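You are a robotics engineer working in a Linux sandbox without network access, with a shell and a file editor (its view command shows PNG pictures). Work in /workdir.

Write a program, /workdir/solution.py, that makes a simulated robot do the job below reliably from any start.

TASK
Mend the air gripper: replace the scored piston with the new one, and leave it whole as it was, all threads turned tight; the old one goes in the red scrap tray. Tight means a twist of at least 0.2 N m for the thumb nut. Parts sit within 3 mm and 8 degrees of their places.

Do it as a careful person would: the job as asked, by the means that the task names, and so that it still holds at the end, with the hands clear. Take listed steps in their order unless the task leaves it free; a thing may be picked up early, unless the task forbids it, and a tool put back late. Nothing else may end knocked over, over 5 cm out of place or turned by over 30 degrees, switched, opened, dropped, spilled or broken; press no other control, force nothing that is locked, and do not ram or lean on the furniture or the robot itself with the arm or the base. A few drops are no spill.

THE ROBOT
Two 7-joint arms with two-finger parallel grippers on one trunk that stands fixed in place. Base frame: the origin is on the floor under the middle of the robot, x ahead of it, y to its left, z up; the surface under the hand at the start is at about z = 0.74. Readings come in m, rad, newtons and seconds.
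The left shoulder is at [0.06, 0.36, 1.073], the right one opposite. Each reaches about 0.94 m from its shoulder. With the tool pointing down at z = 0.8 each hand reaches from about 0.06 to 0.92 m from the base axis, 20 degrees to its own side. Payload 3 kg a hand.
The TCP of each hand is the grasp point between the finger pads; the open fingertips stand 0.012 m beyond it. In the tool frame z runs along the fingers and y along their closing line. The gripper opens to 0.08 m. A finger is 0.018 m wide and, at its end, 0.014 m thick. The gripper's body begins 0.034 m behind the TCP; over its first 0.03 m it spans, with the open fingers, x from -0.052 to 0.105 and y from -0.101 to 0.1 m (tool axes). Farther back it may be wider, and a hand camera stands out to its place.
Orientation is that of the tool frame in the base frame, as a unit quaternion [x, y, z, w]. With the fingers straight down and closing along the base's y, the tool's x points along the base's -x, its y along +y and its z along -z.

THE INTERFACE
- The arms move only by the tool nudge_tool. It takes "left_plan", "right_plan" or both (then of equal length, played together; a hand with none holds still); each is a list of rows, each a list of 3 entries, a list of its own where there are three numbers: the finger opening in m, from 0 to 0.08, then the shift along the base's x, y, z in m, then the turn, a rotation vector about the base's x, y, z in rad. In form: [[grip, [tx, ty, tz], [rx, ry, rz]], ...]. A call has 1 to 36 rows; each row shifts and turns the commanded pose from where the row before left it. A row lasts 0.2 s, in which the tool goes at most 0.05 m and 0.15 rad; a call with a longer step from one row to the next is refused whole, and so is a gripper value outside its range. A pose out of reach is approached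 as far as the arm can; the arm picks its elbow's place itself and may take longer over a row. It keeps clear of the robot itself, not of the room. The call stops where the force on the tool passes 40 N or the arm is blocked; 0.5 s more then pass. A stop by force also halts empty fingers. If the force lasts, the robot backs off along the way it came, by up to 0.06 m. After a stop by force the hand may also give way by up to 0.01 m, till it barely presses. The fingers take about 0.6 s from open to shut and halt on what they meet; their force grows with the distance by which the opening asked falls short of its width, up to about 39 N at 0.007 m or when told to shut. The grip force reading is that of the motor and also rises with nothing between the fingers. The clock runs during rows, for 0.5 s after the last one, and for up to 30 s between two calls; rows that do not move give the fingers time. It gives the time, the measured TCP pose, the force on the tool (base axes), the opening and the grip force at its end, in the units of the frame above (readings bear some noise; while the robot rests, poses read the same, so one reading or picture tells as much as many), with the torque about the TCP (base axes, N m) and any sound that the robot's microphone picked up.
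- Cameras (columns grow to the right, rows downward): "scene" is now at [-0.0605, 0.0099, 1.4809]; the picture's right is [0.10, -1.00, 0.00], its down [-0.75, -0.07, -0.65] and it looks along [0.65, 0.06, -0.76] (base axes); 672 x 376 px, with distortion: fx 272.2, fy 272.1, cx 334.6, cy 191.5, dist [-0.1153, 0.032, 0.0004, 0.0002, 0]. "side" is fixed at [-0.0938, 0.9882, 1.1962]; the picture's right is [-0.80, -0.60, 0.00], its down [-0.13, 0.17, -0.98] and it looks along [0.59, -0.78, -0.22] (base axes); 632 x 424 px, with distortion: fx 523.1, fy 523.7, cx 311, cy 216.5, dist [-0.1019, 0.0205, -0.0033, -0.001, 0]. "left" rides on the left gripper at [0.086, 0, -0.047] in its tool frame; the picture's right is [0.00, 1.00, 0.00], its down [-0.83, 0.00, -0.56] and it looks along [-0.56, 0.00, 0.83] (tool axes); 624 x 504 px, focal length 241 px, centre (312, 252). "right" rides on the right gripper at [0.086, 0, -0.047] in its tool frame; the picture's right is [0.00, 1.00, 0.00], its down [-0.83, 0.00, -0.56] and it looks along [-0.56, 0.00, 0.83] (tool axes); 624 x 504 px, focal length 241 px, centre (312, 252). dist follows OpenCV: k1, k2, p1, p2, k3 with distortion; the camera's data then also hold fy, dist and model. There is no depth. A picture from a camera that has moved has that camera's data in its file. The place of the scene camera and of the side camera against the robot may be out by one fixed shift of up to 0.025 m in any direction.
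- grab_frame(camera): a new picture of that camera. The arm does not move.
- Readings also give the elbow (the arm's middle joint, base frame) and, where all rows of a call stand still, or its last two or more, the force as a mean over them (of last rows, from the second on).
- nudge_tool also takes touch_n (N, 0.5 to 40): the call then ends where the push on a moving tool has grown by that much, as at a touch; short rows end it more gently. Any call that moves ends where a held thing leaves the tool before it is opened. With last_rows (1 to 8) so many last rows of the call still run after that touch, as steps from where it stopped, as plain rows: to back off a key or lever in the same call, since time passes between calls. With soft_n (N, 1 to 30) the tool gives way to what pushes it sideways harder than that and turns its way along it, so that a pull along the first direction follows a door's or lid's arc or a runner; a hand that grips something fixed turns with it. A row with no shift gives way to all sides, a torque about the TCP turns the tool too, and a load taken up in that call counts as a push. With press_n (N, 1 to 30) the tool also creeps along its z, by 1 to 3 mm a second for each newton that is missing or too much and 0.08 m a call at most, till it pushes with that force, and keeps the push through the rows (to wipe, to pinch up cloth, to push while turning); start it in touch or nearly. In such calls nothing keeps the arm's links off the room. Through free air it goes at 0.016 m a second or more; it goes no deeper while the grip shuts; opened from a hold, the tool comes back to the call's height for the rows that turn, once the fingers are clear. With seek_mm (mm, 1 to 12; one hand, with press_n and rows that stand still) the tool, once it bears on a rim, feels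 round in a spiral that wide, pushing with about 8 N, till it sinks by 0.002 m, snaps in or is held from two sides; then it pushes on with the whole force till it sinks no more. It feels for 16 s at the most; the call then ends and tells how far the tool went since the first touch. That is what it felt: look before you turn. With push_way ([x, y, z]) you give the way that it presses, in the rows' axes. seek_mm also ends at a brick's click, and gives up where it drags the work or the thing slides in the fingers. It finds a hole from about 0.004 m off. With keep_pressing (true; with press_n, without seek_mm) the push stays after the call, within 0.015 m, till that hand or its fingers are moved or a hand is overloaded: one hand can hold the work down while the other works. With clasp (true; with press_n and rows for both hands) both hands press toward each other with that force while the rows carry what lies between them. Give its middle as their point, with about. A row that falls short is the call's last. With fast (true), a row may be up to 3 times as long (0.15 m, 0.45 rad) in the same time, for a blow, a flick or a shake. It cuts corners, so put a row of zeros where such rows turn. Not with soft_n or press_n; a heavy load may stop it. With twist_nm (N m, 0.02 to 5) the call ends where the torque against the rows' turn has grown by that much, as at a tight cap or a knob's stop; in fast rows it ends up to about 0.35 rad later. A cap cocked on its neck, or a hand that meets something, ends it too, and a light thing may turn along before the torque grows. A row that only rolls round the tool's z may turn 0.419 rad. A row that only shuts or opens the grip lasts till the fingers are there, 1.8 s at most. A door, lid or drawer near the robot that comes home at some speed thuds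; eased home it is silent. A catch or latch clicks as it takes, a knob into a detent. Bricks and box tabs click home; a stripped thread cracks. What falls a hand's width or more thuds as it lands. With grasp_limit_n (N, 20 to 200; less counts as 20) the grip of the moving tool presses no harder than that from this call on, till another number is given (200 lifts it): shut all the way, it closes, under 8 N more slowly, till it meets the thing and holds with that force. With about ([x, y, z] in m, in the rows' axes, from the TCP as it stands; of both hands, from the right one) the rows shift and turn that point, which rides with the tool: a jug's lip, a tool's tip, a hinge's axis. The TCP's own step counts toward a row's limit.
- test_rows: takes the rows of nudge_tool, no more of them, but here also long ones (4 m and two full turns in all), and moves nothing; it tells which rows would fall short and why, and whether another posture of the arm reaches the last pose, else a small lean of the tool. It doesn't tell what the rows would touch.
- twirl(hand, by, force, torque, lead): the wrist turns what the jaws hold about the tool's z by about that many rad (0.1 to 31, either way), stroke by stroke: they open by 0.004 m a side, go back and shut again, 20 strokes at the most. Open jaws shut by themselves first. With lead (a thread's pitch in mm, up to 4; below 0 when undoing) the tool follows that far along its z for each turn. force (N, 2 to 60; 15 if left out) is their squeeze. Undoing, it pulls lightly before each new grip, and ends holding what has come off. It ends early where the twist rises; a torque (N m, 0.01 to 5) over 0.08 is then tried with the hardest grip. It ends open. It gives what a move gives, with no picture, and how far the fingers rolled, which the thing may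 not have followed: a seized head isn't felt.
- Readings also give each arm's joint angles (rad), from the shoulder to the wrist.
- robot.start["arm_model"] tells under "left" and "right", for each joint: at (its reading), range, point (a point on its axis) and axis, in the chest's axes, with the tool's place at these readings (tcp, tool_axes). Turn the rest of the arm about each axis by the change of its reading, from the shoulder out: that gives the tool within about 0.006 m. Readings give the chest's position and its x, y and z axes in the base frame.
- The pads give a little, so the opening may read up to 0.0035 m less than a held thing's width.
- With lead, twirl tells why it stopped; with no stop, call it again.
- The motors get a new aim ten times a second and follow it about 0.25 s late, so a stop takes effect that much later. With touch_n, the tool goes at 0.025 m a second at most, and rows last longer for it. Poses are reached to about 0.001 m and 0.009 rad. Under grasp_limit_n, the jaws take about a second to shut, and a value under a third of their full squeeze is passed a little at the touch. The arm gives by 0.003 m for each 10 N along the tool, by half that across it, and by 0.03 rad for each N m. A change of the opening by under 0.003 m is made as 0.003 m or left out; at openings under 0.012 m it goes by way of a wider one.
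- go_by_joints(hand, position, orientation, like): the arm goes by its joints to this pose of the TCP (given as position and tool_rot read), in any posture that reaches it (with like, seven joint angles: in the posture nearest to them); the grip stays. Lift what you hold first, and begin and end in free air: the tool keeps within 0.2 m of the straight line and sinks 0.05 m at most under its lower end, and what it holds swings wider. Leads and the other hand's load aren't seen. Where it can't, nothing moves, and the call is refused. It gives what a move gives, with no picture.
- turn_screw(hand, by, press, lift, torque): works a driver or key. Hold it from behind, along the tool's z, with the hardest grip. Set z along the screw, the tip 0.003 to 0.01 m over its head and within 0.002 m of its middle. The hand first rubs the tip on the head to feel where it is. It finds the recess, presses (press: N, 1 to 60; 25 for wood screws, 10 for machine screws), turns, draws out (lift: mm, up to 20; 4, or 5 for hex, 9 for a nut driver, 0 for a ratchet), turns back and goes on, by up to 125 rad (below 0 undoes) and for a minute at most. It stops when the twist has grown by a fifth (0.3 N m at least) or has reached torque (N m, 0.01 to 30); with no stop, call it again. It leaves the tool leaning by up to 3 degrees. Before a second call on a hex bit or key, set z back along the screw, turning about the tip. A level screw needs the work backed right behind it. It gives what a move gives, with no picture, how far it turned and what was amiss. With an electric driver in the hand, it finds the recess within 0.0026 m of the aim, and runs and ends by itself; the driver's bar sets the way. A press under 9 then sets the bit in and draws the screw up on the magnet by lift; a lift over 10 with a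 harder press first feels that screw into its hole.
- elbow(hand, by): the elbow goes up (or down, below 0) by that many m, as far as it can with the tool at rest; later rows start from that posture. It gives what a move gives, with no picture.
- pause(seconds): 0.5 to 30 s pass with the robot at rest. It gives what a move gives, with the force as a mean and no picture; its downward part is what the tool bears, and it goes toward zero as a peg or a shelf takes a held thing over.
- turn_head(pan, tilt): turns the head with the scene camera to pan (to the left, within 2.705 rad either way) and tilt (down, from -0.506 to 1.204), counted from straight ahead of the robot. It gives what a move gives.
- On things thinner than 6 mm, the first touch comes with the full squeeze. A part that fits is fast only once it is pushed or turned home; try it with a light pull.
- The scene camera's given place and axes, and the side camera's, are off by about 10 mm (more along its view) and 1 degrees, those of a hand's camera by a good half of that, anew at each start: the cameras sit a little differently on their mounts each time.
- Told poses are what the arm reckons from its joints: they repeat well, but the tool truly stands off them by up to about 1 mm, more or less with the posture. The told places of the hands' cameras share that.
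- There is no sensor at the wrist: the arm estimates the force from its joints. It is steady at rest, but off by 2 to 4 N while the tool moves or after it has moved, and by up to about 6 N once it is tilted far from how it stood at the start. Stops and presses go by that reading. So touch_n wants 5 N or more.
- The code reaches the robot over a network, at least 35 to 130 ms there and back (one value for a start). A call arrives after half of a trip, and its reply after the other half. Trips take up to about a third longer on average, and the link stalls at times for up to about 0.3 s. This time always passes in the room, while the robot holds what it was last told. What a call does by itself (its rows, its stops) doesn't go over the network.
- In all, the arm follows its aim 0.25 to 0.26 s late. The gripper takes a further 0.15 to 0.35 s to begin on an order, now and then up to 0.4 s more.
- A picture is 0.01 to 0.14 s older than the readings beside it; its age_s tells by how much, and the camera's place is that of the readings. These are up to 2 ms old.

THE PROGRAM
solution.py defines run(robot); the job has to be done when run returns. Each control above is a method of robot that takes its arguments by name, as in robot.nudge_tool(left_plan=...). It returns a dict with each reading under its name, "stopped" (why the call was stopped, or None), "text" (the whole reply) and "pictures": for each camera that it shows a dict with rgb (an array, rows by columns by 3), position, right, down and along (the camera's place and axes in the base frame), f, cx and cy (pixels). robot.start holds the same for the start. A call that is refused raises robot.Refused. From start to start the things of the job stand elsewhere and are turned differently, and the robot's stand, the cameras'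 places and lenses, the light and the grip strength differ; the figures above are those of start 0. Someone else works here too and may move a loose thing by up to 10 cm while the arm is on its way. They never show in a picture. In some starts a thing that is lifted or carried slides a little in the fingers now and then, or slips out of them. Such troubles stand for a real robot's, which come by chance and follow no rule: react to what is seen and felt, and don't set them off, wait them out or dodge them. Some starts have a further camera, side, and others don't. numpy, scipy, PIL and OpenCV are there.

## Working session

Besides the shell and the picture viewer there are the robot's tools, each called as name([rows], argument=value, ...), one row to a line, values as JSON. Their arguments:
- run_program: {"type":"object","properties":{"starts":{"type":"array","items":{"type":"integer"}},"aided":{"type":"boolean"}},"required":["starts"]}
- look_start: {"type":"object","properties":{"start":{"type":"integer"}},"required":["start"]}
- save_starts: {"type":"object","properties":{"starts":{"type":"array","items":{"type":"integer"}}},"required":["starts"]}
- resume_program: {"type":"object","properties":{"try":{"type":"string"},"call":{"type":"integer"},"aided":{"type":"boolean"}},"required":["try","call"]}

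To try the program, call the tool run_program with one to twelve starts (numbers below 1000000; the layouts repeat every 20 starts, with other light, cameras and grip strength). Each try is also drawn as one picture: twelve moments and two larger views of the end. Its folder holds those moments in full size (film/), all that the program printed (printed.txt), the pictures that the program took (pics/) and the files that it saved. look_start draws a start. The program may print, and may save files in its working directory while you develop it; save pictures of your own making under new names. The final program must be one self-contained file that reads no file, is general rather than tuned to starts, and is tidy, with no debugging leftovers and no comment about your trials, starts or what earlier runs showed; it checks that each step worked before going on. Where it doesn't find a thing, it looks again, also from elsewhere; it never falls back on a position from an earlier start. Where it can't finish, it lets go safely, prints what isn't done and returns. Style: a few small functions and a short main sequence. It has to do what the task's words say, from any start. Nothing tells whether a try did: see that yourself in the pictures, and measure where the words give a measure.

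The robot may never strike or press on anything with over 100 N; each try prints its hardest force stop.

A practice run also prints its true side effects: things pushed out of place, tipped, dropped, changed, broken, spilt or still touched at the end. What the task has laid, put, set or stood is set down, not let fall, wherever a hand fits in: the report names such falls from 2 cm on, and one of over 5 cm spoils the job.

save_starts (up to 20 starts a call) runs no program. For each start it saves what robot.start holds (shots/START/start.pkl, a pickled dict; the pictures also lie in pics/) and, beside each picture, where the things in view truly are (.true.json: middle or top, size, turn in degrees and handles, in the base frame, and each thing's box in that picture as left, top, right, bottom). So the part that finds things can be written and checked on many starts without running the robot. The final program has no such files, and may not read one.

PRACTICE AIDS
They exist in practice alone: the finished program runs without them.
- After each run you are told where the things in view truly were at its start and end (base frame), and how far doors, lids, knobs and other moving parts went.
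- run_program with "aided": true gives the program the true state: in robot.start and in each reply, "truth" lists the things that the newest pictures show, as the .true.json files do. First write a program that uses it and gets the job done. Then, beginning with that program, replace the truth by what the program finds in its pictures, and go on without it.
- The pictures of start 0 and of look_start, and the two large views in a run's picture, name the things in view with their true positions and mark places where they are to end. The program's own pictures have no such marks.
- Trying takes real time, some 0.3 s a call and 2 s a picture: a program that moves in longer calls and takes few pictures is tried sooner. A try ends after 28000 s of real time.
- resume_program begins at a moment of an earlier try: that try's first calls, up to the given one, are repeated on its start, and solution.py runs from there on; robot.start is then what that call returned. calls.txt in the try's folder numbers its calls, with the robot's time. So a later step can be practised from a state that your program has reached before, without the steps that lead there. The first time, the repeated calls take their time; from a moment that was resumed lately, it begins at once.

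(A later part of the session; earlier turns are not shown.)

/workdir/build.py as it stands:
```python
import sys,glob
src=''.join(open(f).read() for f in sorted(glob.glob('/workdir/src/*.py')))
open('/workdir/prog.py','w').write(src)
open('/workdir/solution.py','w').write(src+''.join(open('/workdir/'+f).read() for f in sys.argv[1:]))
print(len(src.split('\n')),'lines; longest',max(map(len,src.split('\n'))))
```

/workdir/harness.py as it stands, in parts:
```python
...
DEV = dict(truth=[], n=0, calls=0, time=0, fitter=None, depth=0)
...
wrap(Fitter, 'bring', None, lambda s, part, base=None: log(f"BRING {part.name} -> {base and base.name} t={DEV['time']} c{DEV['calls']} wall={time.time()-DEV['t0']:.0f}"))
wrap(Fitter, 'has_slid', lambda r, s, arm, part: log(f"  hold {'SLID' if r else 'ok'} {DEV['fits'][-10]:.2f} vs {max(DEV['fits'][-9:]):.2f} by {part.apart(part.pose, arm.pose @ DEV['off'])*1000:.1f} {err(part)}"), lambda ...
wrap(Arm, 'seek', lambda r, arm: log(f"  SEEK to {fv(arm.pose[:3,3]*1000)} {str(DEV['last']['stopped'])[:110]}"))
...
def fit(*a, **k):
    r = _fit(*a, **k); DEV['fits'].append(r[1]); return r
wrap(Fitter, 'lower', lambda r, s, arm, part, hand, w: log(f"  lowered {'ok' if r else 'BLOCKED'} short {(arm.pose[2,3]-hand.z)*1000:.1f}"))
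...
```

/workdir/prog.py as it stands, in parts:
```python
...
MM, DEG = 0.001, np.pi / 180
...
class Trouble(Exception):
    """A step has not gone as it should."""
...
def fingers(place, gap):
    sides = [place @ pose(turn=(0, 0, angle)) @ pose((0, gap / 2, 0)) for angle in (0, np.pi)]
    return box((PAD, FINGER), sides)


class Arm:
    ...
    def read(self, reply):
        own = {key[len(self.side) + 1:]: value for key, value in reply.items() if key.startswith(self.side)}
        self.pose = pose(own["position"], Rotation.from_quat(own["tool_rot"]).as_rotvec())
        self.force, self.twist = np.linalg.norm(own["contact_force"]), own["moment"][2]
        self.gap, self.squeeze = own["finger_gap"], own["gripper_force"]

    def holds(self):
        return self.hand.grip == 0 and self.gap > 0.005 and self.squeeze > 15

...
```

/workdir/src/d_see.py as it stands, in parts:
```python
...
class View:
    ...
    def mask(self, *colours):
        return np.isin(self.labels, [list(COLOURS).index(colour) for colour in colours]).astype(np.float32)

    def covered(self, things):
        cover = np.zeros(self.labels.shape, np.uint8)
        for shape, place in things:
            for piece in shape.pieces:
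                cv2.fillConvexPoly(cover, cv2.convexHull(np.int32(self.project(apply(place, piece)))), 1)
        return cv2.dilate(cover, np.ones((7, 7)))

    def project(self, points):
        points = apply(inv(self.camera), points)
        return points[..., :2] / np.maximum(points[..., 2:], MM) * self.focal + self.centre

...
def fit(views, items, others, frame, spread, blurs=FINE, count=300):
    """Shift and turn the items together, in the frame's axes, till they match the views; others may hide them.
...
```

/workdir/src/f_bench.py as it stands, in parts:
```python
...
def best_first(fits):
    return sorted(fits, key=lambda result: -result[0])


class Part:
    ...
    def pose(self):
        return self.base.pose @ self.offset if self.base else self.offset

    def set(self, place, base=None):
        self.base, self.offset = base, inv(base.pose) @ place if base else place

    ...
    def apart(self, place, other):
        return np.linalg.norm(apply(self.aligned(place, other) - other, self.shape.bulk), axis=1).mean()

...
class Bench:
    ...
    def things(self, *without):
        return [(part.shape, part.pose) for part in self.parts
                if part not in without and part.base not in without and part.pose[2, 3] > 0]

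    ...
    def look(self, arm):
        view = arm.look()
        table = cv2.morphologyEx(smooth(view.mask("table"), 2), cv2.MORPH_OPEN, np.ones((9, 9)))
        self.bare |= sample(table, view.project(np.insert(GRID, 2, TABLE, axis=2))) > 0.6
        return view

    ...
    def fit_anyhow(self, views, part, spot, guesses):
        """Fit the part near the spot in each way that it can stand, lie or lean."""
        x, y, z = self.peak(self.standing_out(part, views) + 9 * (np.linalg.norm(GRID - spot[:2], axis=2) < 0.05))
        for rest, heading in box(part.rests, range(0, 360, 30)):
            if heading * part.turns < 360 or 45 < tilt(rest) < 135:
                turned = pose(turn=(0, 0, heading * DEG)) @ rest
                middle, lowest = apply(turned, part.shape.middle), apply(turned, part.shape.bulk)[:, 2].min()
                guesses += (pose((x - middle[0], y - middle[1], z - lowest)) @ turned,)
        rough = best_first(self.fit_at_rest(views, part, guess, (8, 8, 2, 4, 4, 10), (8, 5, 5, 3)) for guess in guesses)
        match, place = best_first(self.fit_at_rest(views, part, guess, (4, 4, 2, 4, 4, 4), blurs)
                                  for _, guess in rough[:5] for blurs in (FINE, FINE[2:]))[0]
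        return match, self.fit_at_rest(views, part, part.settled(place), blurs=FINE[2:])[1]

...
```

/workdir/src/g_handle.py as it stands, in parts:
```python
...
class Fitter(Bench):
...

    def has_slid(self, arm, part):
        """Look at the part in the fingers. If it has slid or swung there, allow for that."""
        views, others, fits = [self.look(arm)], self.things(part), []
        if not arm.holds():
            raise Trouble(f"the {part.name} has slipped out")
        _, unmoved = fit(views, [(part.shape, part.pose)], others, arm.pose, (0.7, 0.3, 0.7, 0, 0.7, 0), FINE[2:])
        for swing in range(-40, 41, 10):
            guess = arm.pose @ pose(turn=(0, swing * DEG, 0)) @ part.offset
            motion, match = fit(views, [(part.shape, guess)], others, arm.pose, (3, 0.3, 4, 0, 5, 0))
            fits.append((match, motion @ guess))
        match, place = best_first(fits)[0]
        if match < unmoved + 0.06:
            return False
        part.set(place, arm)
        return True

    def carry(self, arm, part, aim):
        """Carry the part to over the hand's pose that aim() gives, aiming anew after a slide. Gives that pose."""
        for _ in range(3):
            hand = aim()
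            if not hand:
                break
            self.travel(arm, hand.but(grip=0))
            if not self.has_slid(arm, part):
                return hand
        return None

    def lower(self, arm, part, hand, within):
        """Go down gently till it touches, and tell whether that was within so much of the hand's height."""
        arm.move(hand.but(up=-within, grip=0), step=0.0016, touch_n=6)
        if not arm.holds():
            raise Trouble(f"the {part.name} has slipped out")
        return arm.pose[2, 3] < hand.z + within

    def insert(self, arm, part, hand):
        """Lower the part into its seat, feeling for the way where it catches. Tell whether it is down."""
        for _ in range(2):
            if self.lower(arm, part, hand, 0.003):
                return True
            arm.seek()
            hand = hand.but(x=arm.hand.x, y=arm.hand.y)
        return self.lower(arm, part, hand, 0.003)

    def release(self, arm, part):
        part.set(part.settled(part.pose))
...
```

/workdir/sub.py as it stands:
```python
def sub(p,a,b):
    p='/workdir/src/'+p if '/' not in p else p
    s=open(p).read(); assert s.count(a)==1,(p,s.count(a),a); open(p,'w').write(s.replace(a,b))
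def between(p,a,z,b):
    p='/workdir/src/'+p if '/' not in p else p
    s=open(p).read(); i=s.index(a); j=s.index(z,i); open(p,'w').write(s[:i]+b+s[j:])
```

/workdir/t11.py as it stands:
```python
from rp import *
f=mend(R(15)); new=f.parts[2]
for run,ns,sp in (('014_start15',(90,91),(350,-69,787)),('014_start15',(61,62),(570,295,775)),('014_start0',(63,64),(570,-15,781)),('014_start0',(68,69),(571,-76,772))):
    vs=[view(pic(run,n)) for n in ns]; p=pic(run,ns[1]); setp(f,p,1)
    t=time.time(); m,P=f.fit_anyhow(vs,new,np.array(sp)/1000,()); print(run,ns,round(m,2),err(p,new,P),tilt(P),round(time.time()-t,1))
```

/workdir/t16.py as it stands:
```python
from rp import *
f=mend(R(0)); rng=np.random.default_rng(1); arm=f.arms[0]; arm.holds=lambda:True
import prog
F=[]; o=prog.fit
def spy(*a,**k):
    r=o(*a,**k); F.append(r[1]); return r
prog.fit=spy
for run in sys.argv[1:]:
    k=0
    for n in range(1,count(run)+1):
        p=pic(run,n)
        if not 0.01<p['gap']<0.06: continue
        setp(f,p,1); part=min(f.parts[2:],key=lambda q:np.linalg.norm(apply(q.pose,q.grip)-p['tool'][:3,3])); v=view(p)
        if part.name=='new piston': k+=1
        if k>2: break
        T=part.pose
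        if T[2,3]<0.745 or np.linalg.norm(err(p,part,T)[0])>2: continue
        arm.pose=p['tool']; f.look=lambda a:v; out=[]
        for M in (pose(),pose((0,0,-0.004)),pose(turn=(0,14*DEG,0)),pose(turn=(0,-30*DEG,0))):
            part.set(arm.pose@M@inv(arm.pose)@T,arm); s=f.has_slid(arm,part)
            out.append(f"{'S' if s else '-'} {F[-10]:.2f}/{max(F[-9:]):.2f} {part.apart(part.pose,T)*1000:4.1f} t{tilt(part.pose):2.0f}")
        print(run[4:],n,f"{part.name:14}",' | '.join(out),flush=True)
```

View /workdir/v/a.png

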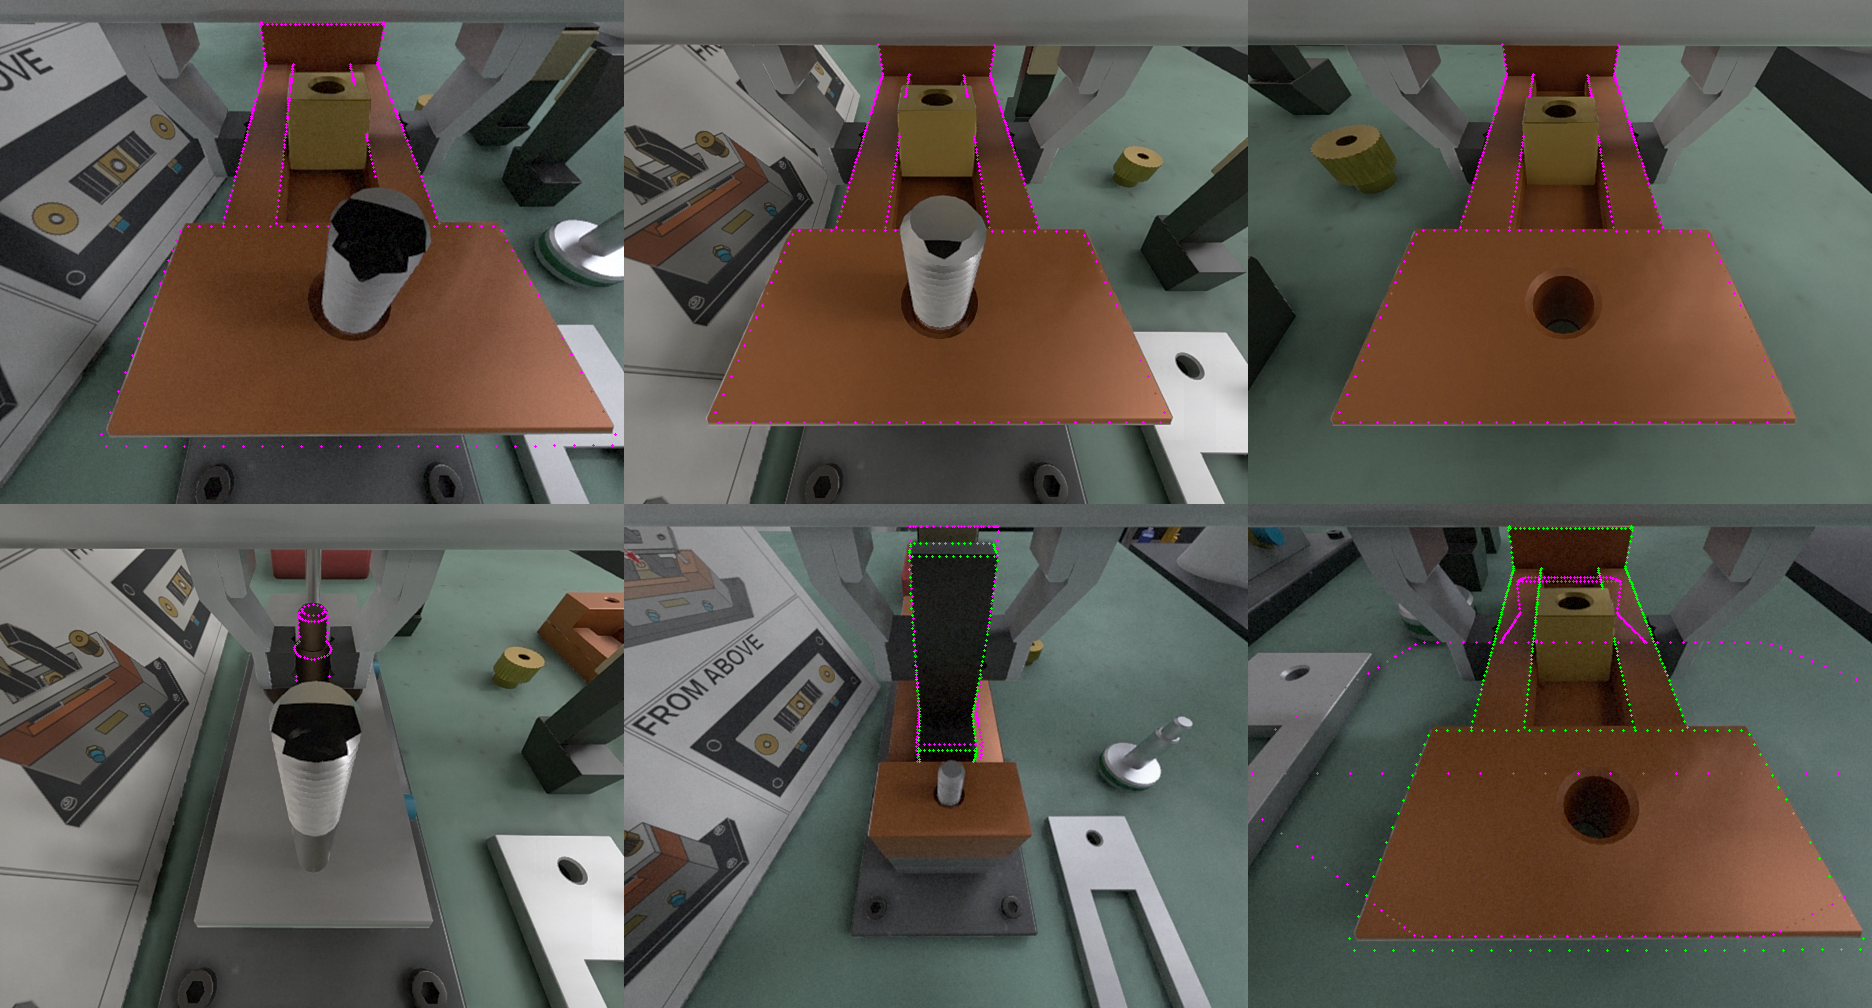

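```bash
cd /workdir && python3 - <<'EOF'
from sub import *
sub('f_bench.py','(8, 8, 2, 4, 4, 10), (8, 5, 5, 3)) for guess in guesses)','(12, 12, 2, 4, 4, 10), (8, 5, 5, 3))\n                           for guess in guesses)')
sub('d_see.py','''    def project(self''','''    def filled(self, shape, place):
        """How much of the shape's area in the picture has the shape's colours."""
        area = self.covered([(shape, place)]) > self.covered(self.things)
        return self.mask(*shape.colours)[area].sum() / (area.sum() + 1)

    def project(self''')
between('g_handle.py','    def has_slid(','    def carry(','''    def has_slid(self, arm, part):
        """Look at the part in the fingers. If it has slid or swung there, allow for that."""
        def tried(swing, spread):
            guess = arm.pose @ pose(turn=(0, swing * DEG, 0)) @ part.offset
            motion, match = fit([view], [(part.shape, guess)], self.things(part), arm.pose, spread)
            return match + 0.6 * view.filled(part.shape, motion @ guess), motion @ guess

        view = self.look(arm)
        if not arm.holds():
            raise Trouble(f"the {part.name} has slipped out")
        match, place = best_first(tried(swing, (3, 0.3, 4, 0, 5, 0)) for swing in range(-40, 41, 10))[0]
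        slid = match > tried(0, (0.4, 0.3, 0.4, 0, 0.5, 0))[0] + 0.07 and part.apart(place, part.pose) > 0.002
        if slid:
            part.set(place, arm)
        return slid

''')
sub('g_handle.py','''        return self.lower(arm, part, hand, 0.003)

''','''        return self.lower(arm, part, hand, 0.006)

''')
s=open('t16.py').read()
s=s.replace("""def spy(*a,**k):
    r=o(*a,**k); F.append(r[1]); return r""","""def spy(*a,**k):
    r=o(*a,**k); F.append(r[1]+0.6*a[0][0].filled(a[1][0][0],r[0]@a[1][0][1])); return r""").replace("{F[-10]:.2f}/{max(F[-9:]):.2f}","{F[-1]:.2f}/{max(F[-10:-1]):.2f}")
s=s.replace("if T[2,3]<0.745 or","if T[2,3]<0.745 or part.apart(T,f.parts[0].pose@part.seat)<0.005 or").replace("pose(turn=(0,-30*DEG,0)))","pose(turn=(0,-14*DEG,0)),pose(turn=(0,-30*DEG,0)))").replace("for M in (pose(),","for M in (pose(),pose(),")
open('t16.py','w').write(s)
s=open('harness.py').read()
s=s.replace("DEV['fits'].append(r[1])","DEV['fits'].append(r[1] + (0.6 * a[0][0].filled(a[1][0][0], r[0] @ a[1][0][1]) if a[4][3] == 0 else 0))").replace("{DEV['fits'][-10]:.2f} vs {max(DEV['fits'][-9:]):.2f}","{DEV['fits'][-1]:.2f} vs {max(DEV['fits'][-10:-1]):.2f}")
open('harness.py','w').write(s)
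EOF
python3 build.py; (timeout 550 python3 t16.py 014_start0 014_start15 > o1.txt &  timeout 550 python3 t16.py  014_start6 > o2.txt; timeout 100 python3 t11.py; wait; cat o1.txt o2.txt)
```

```text
869 lines; longest 119
014_start15 (90, 91) 0.56 (array([ 0.23, -0.2 , -0.4 ]), 108) 105.84258592569334 7.1
014_start15 (61, 62) 0.57 (array([ 0.48, -0.3 , -1.01]), 108) 105.82629570678709 7.1
014_start0 (63, 64) 0.6 (array([ 0.54,  0.87, -0.93]), 108) 105.66979849149897 7.0
014_start0 (68, 69) 0.66 (array([ 0.26,  0.19, -1.36]), 77) 76.35100333818419 7.2
start0 11 thumb nut      - 1.29/1.30  0.0 t 1 | - 1.29/1.30  0.0 t 1 | S 0.86/1.30  0.3 t 1 | S 0.99/1.30  0.3 t 1 | S 0.97/1.30  0.3 t 1 | S 0.84/1.30  0.3 t 0
start0 12 thumb nut      - 1.32/1.32  0.0 t 0 | - 1.32/1.32  0.0 t 0 | S 0.83/1.32  0.3 t 1 | S 0.99/1.32  0.3 t 1 | S 1.00/1.32  0.4 t 1 | S 0.81/1.32  0.3 t 1
start0 15 thumb nut      - 1.32/1.32  0.0 t 0 | - 1.32/1.32  0.0 t 0 | S 0.84/1.32  0.4 t 1 | S 0.99/1.32  0.6 t 0 | S 0.98/1.32  0.7 t 0 | S 0.87/1.32  0.6 t 0
start0 16 thumb nut      - 1.28/1.28  0.0 t 0 | - 1.28/1.28  0.0 t 0 | S 0.82/1.28  0.2 t 1 | S 0.96/1.28  0.2 t 1 | S 0.93/1.28  0.2 t 1 | S 0.81/1.28  0.2 t 1
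start0 20 cover plate    - 1.36/1.38  0.0 t 0 | - 1.36/1.37  0.0 t 0 | S 1.09/1.37  1.2 t 0 | S 0.70/1.37  1.3 t 0 | S 0.62/1.37  1.3 t 0 | S 0.61/1.37  1.3 t 0
start0 24 jaw            - 1.52/1.53  0.0 t 0 | - 1.49/1.53  0.0 t 0 | S 1.29/1.53  1.0 t 1 | S 1.01/1.54  1.0 t 1 | S 1.06/1.53  1.0 t 1 | S 0.91/1.53  1.0 t 1
start0 28 jaw            - 1.30/1.35  0.0 t 0 | - 1.30/1.34  0.0 t 0 | S 1.10/1.35  2.4 t 1 | S 1.04/1.35  1.9 t 0 | S 1.01/1.35  2.5 t 1 | S 0.82/1.35  2.4 t 1
start0 32 guide plate    - 1.19/1.20  0.0 t 0 | - 1.19/1.19  0.0 t 0 | S 0.80/1.19  0.9 t 0 | S 0.80/1.19  1.0 t 0 | S 0.68/1.20  1.0 t 0 | S 0.59/1.19  1.0 t 0
start0 37 scored piston  - 0.93/0.93  0.0 t 0 | - 0.93/0.93  0.0 t 0 | S 0.70/0.94  0.6 t 1 | S 0.66/0.94  0.6 t 1 | S 0.72/0.93  0.3 t 0 | S 0.60/0.93  0.4 t 0
start0 42 new piston     - 1.01/1.02  0.0 t 0 | - 1.01/1.02  0.0 t 0 | S 0.86/1.02  1.4 t 1 | S 0.82/1.02  1.3 t 1 | S 0.83/1.02  1.1 t 0 | S 0.68/1.02  1.3 t 1
start15 11 thumb nut      - 1.32/1.32  0.0 t 0 | - 1.32/1.32  0.0 t 0 | S 0.87/1.32  0.5 t 0 | S 1.00/1.32  0.4 t 0 | S 1.00/1.32  0.4 t 0 | S 0.92/1.32  0.4 t 0
start15 12 thumb nut      - 1.32/1.32  0.0 t 0 | - 1.32/1.32  0.0 t 0 | S 0.84/1.32  0.5 t 1 | S 1.02/1.32  0.3 t 0 | S 1.01/1.32  0.4 t 0 | S 0.87/1.32  0.4 t 0
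start15 15 thumb nut      - 1.28/1.28  0.0 t 0 | - 1.28/1.28  0.0 t 0 | S 1.17/1.28  0.3 t 1 | S 0.99/1.28  0.4 t 1 | S 0.94/1.28  0.5 t 1 | S 0.84/1.28  0.3 t 1
start15 16 thumb nut      - 1.31/1.32  0.0 t 0 | - 1.31/1.32  0.0 t 0 | S 0.83/1.31  0.2 t 1 | S 1.01/1.32  0.2 t 1 | S 0.94/1.32  0.3 t 1 | S 0.84/1.31  0.3 t 0
start15 20 cover plate    - 1.38/1.38  0.0 t 0 | - 1.38/1.38  0.0 t 0 | S 1.29/1.38  0.6 t 0 | S 0.61/1.38  0.6 t 0 | S 0.65/1.38  0.6 t 0 | S 0.63/1.38  0.6 t 0
start15 24 jaw            - 1.42/1.46  0.0 t 0 | - 1.42/1.47  0.0 t 0 | S 1.10/1.44  0.8 t 1 | S 1.01/1.47  0.9 t 1 | S 1.06/1.47  0.9 t 1 | S 0.90/1.44  0.8 t 1
start15 28 jaw            - 1.34/1.39  0.0 t 0 | - 1.35/1.39  0.0 t 0 | S 1.02/1.39  1.5 t 1 | S 1.23/1.38  1.9 t 0 | S 1.15/1.39  1.6 t 0 | S 0.91/1.37  1.6 t 0
start15 34 guide plate    - 1.20/1.20  0.0 t 0 | - 1.20/1.20  0.0 t 0 | S 0.76/1.20  1.1 t 0 | S 0.65/1.20  1.1 t 0 | S 0.75/1.20  1.1 t 0 | S 0.63/1.20  1.1 t 0
start15 39 scored piston  - 1.03/1.05  0.0 t 0 | - 1.03/1.05  0.0 t 0 | - 0.99/1.06  4.0 t 0 | S 0.83/1.06  2.6 t 4 | S 0.86/1.06  2.4 t 4 | S 0.83/1.05  2.4 t 4
start15 54 new piston     - 1.01/1.02  0.0 t 0 | - 1.01/1.02  0.0 t 0 | S 0.85/1.02  1.1 t 0 | S 0.83/1.02  1.0 t 0 | S 0.82/1.02  1.4 t 1 | S 0.69/1.02  1.4 t 1
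start6 11 thumb nut      - 1.31/1.32  0.0 t 0 | - 1.31/1.32  0.0 t 0 | S 0.85/1.32  0.7 t 1 | S 1.01/1.32  0.5 t 1 | S 0.94/1.32  0.6 t 1 | S 0.83/1.32  0.5 t 1
start6 12 thumb nut      - 1.30/1.32  0.0 t 0 | - 1.31/1.32  0.0 t 0 | S 0.81/1.32  1.7 t 1 | S 0.97/1.32  1.7 t 1 | S 0.98/1.32  1.7 t 1 | S 0.86/1.32  1.7 t 1
start6 15 thumb nut      - 1.33/1.34  0.0 t 0 | - 1.33/1.33  0.0 t 0 | S 1.00/1.33  0.5 t 1 | S 1.00/1.33  0.5 t 0 | S 1.02/1.34  0.5 t 0 | S 0.92/1.33  0.5 t 0
start6 24 thumb nut      - 1.17/1.21  0.0 t89 | - 1.18/1.21  0.0 t89 | - 1.11/1.21  4.0 t89 | - 1.15/1.21  3.2 t75 | S 0.94/1.21  2.0 t92 | S 0.88/1.20  2.3 t92
start6 25 thumb nut      - 1.22/1.25  0.0 t15 | - 1.21/1.25  0.0 t15 | - 1.18/1.24  4.0 t15 | - 1.23/1.26  3.2 t 1 | S 0.95/1.26  1.5 t14 | S 0.82/1.25  1.6 t14
start6 31 cover plate    - 1.34/1.34  0.0 t 0 | - 1.34/1.34  0.0 t 0 | S 1.13/1.34  0.9 t 0 | S 0.57/1.34  0.9 t 0 | S 0.61/1.34  1.0 t 0 | S 0.50/1.34  0.9 t 0
start6 35 jaw            - 1.46/1.48  0.0 t 0 | - 1.46/1.48  0.0 t 0 | S 1.24/1.48  0.8 t 2 | S 1.05/1.48  0.8 t 2 | S 1.02/1.48  0.8 t 2 | S 0.79/1.48  0.8 t 2
start6 39 jaw            - 1.34/1.36  0.0 t 0 | - 1.34/1.35  0.0 t 0 | S 1.14/1.36  1.5 t 1 | S 1.01/1.35  1.6 t 1 | S 0.97/1.35  0.9 t 1 | S 0.85/1.35  1.6 t 1
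start6 43 guide plate    - 1.27/1.29  0.0 t 0 | - 1.27/1.29  0.0 t 0 | S 1.01/1.29  0.8 t 1 | S 0.58/1.29  0.8 t 1 | S 0.73/1.29  0.8 t 1 | S 0.60/1.29  0.9 t 1
start6 48 scored piston  - 1.18/1.20  0.0 t 0 | - 1.18/1.20  0.0 t 0 | S 1.10/1.19  2.0 t 1 | S 0.89/1.19  1.9 t 1 | S 0.89/1.19  1.9 t 1 | S 0.83/1.20  1.9 t 1
start6 53 scored piston  - 0.90/0.92  0.0 t 0 | - 0.91/0.91  0.0 t 0 | S 0.79/0.91  1.0 t 0 | S 0.66/0.91  1.0 t 0 | S 0.74/0.92  1.0 t 1 | S 0.59/0.92  1.0 t 1
start6 60 new piston     - 1.04/1.07  0.0 t 0 | - 1.04/1.04  0.0 t 0 | S 0.89/1.06  2.8 t 3 | S 0.83/1.05  1.8 t 2 | S 0.85/1.06  2.0 t 2 | S 0.70/1.05  1.4 t 1
```

```bash
cd /workdir && python3 build.py harness.py && python3 -m pyflakes prog.py 2>&1 | head
```

```text
869 lines; longest 119
python3.13: No module named pyflakes
```

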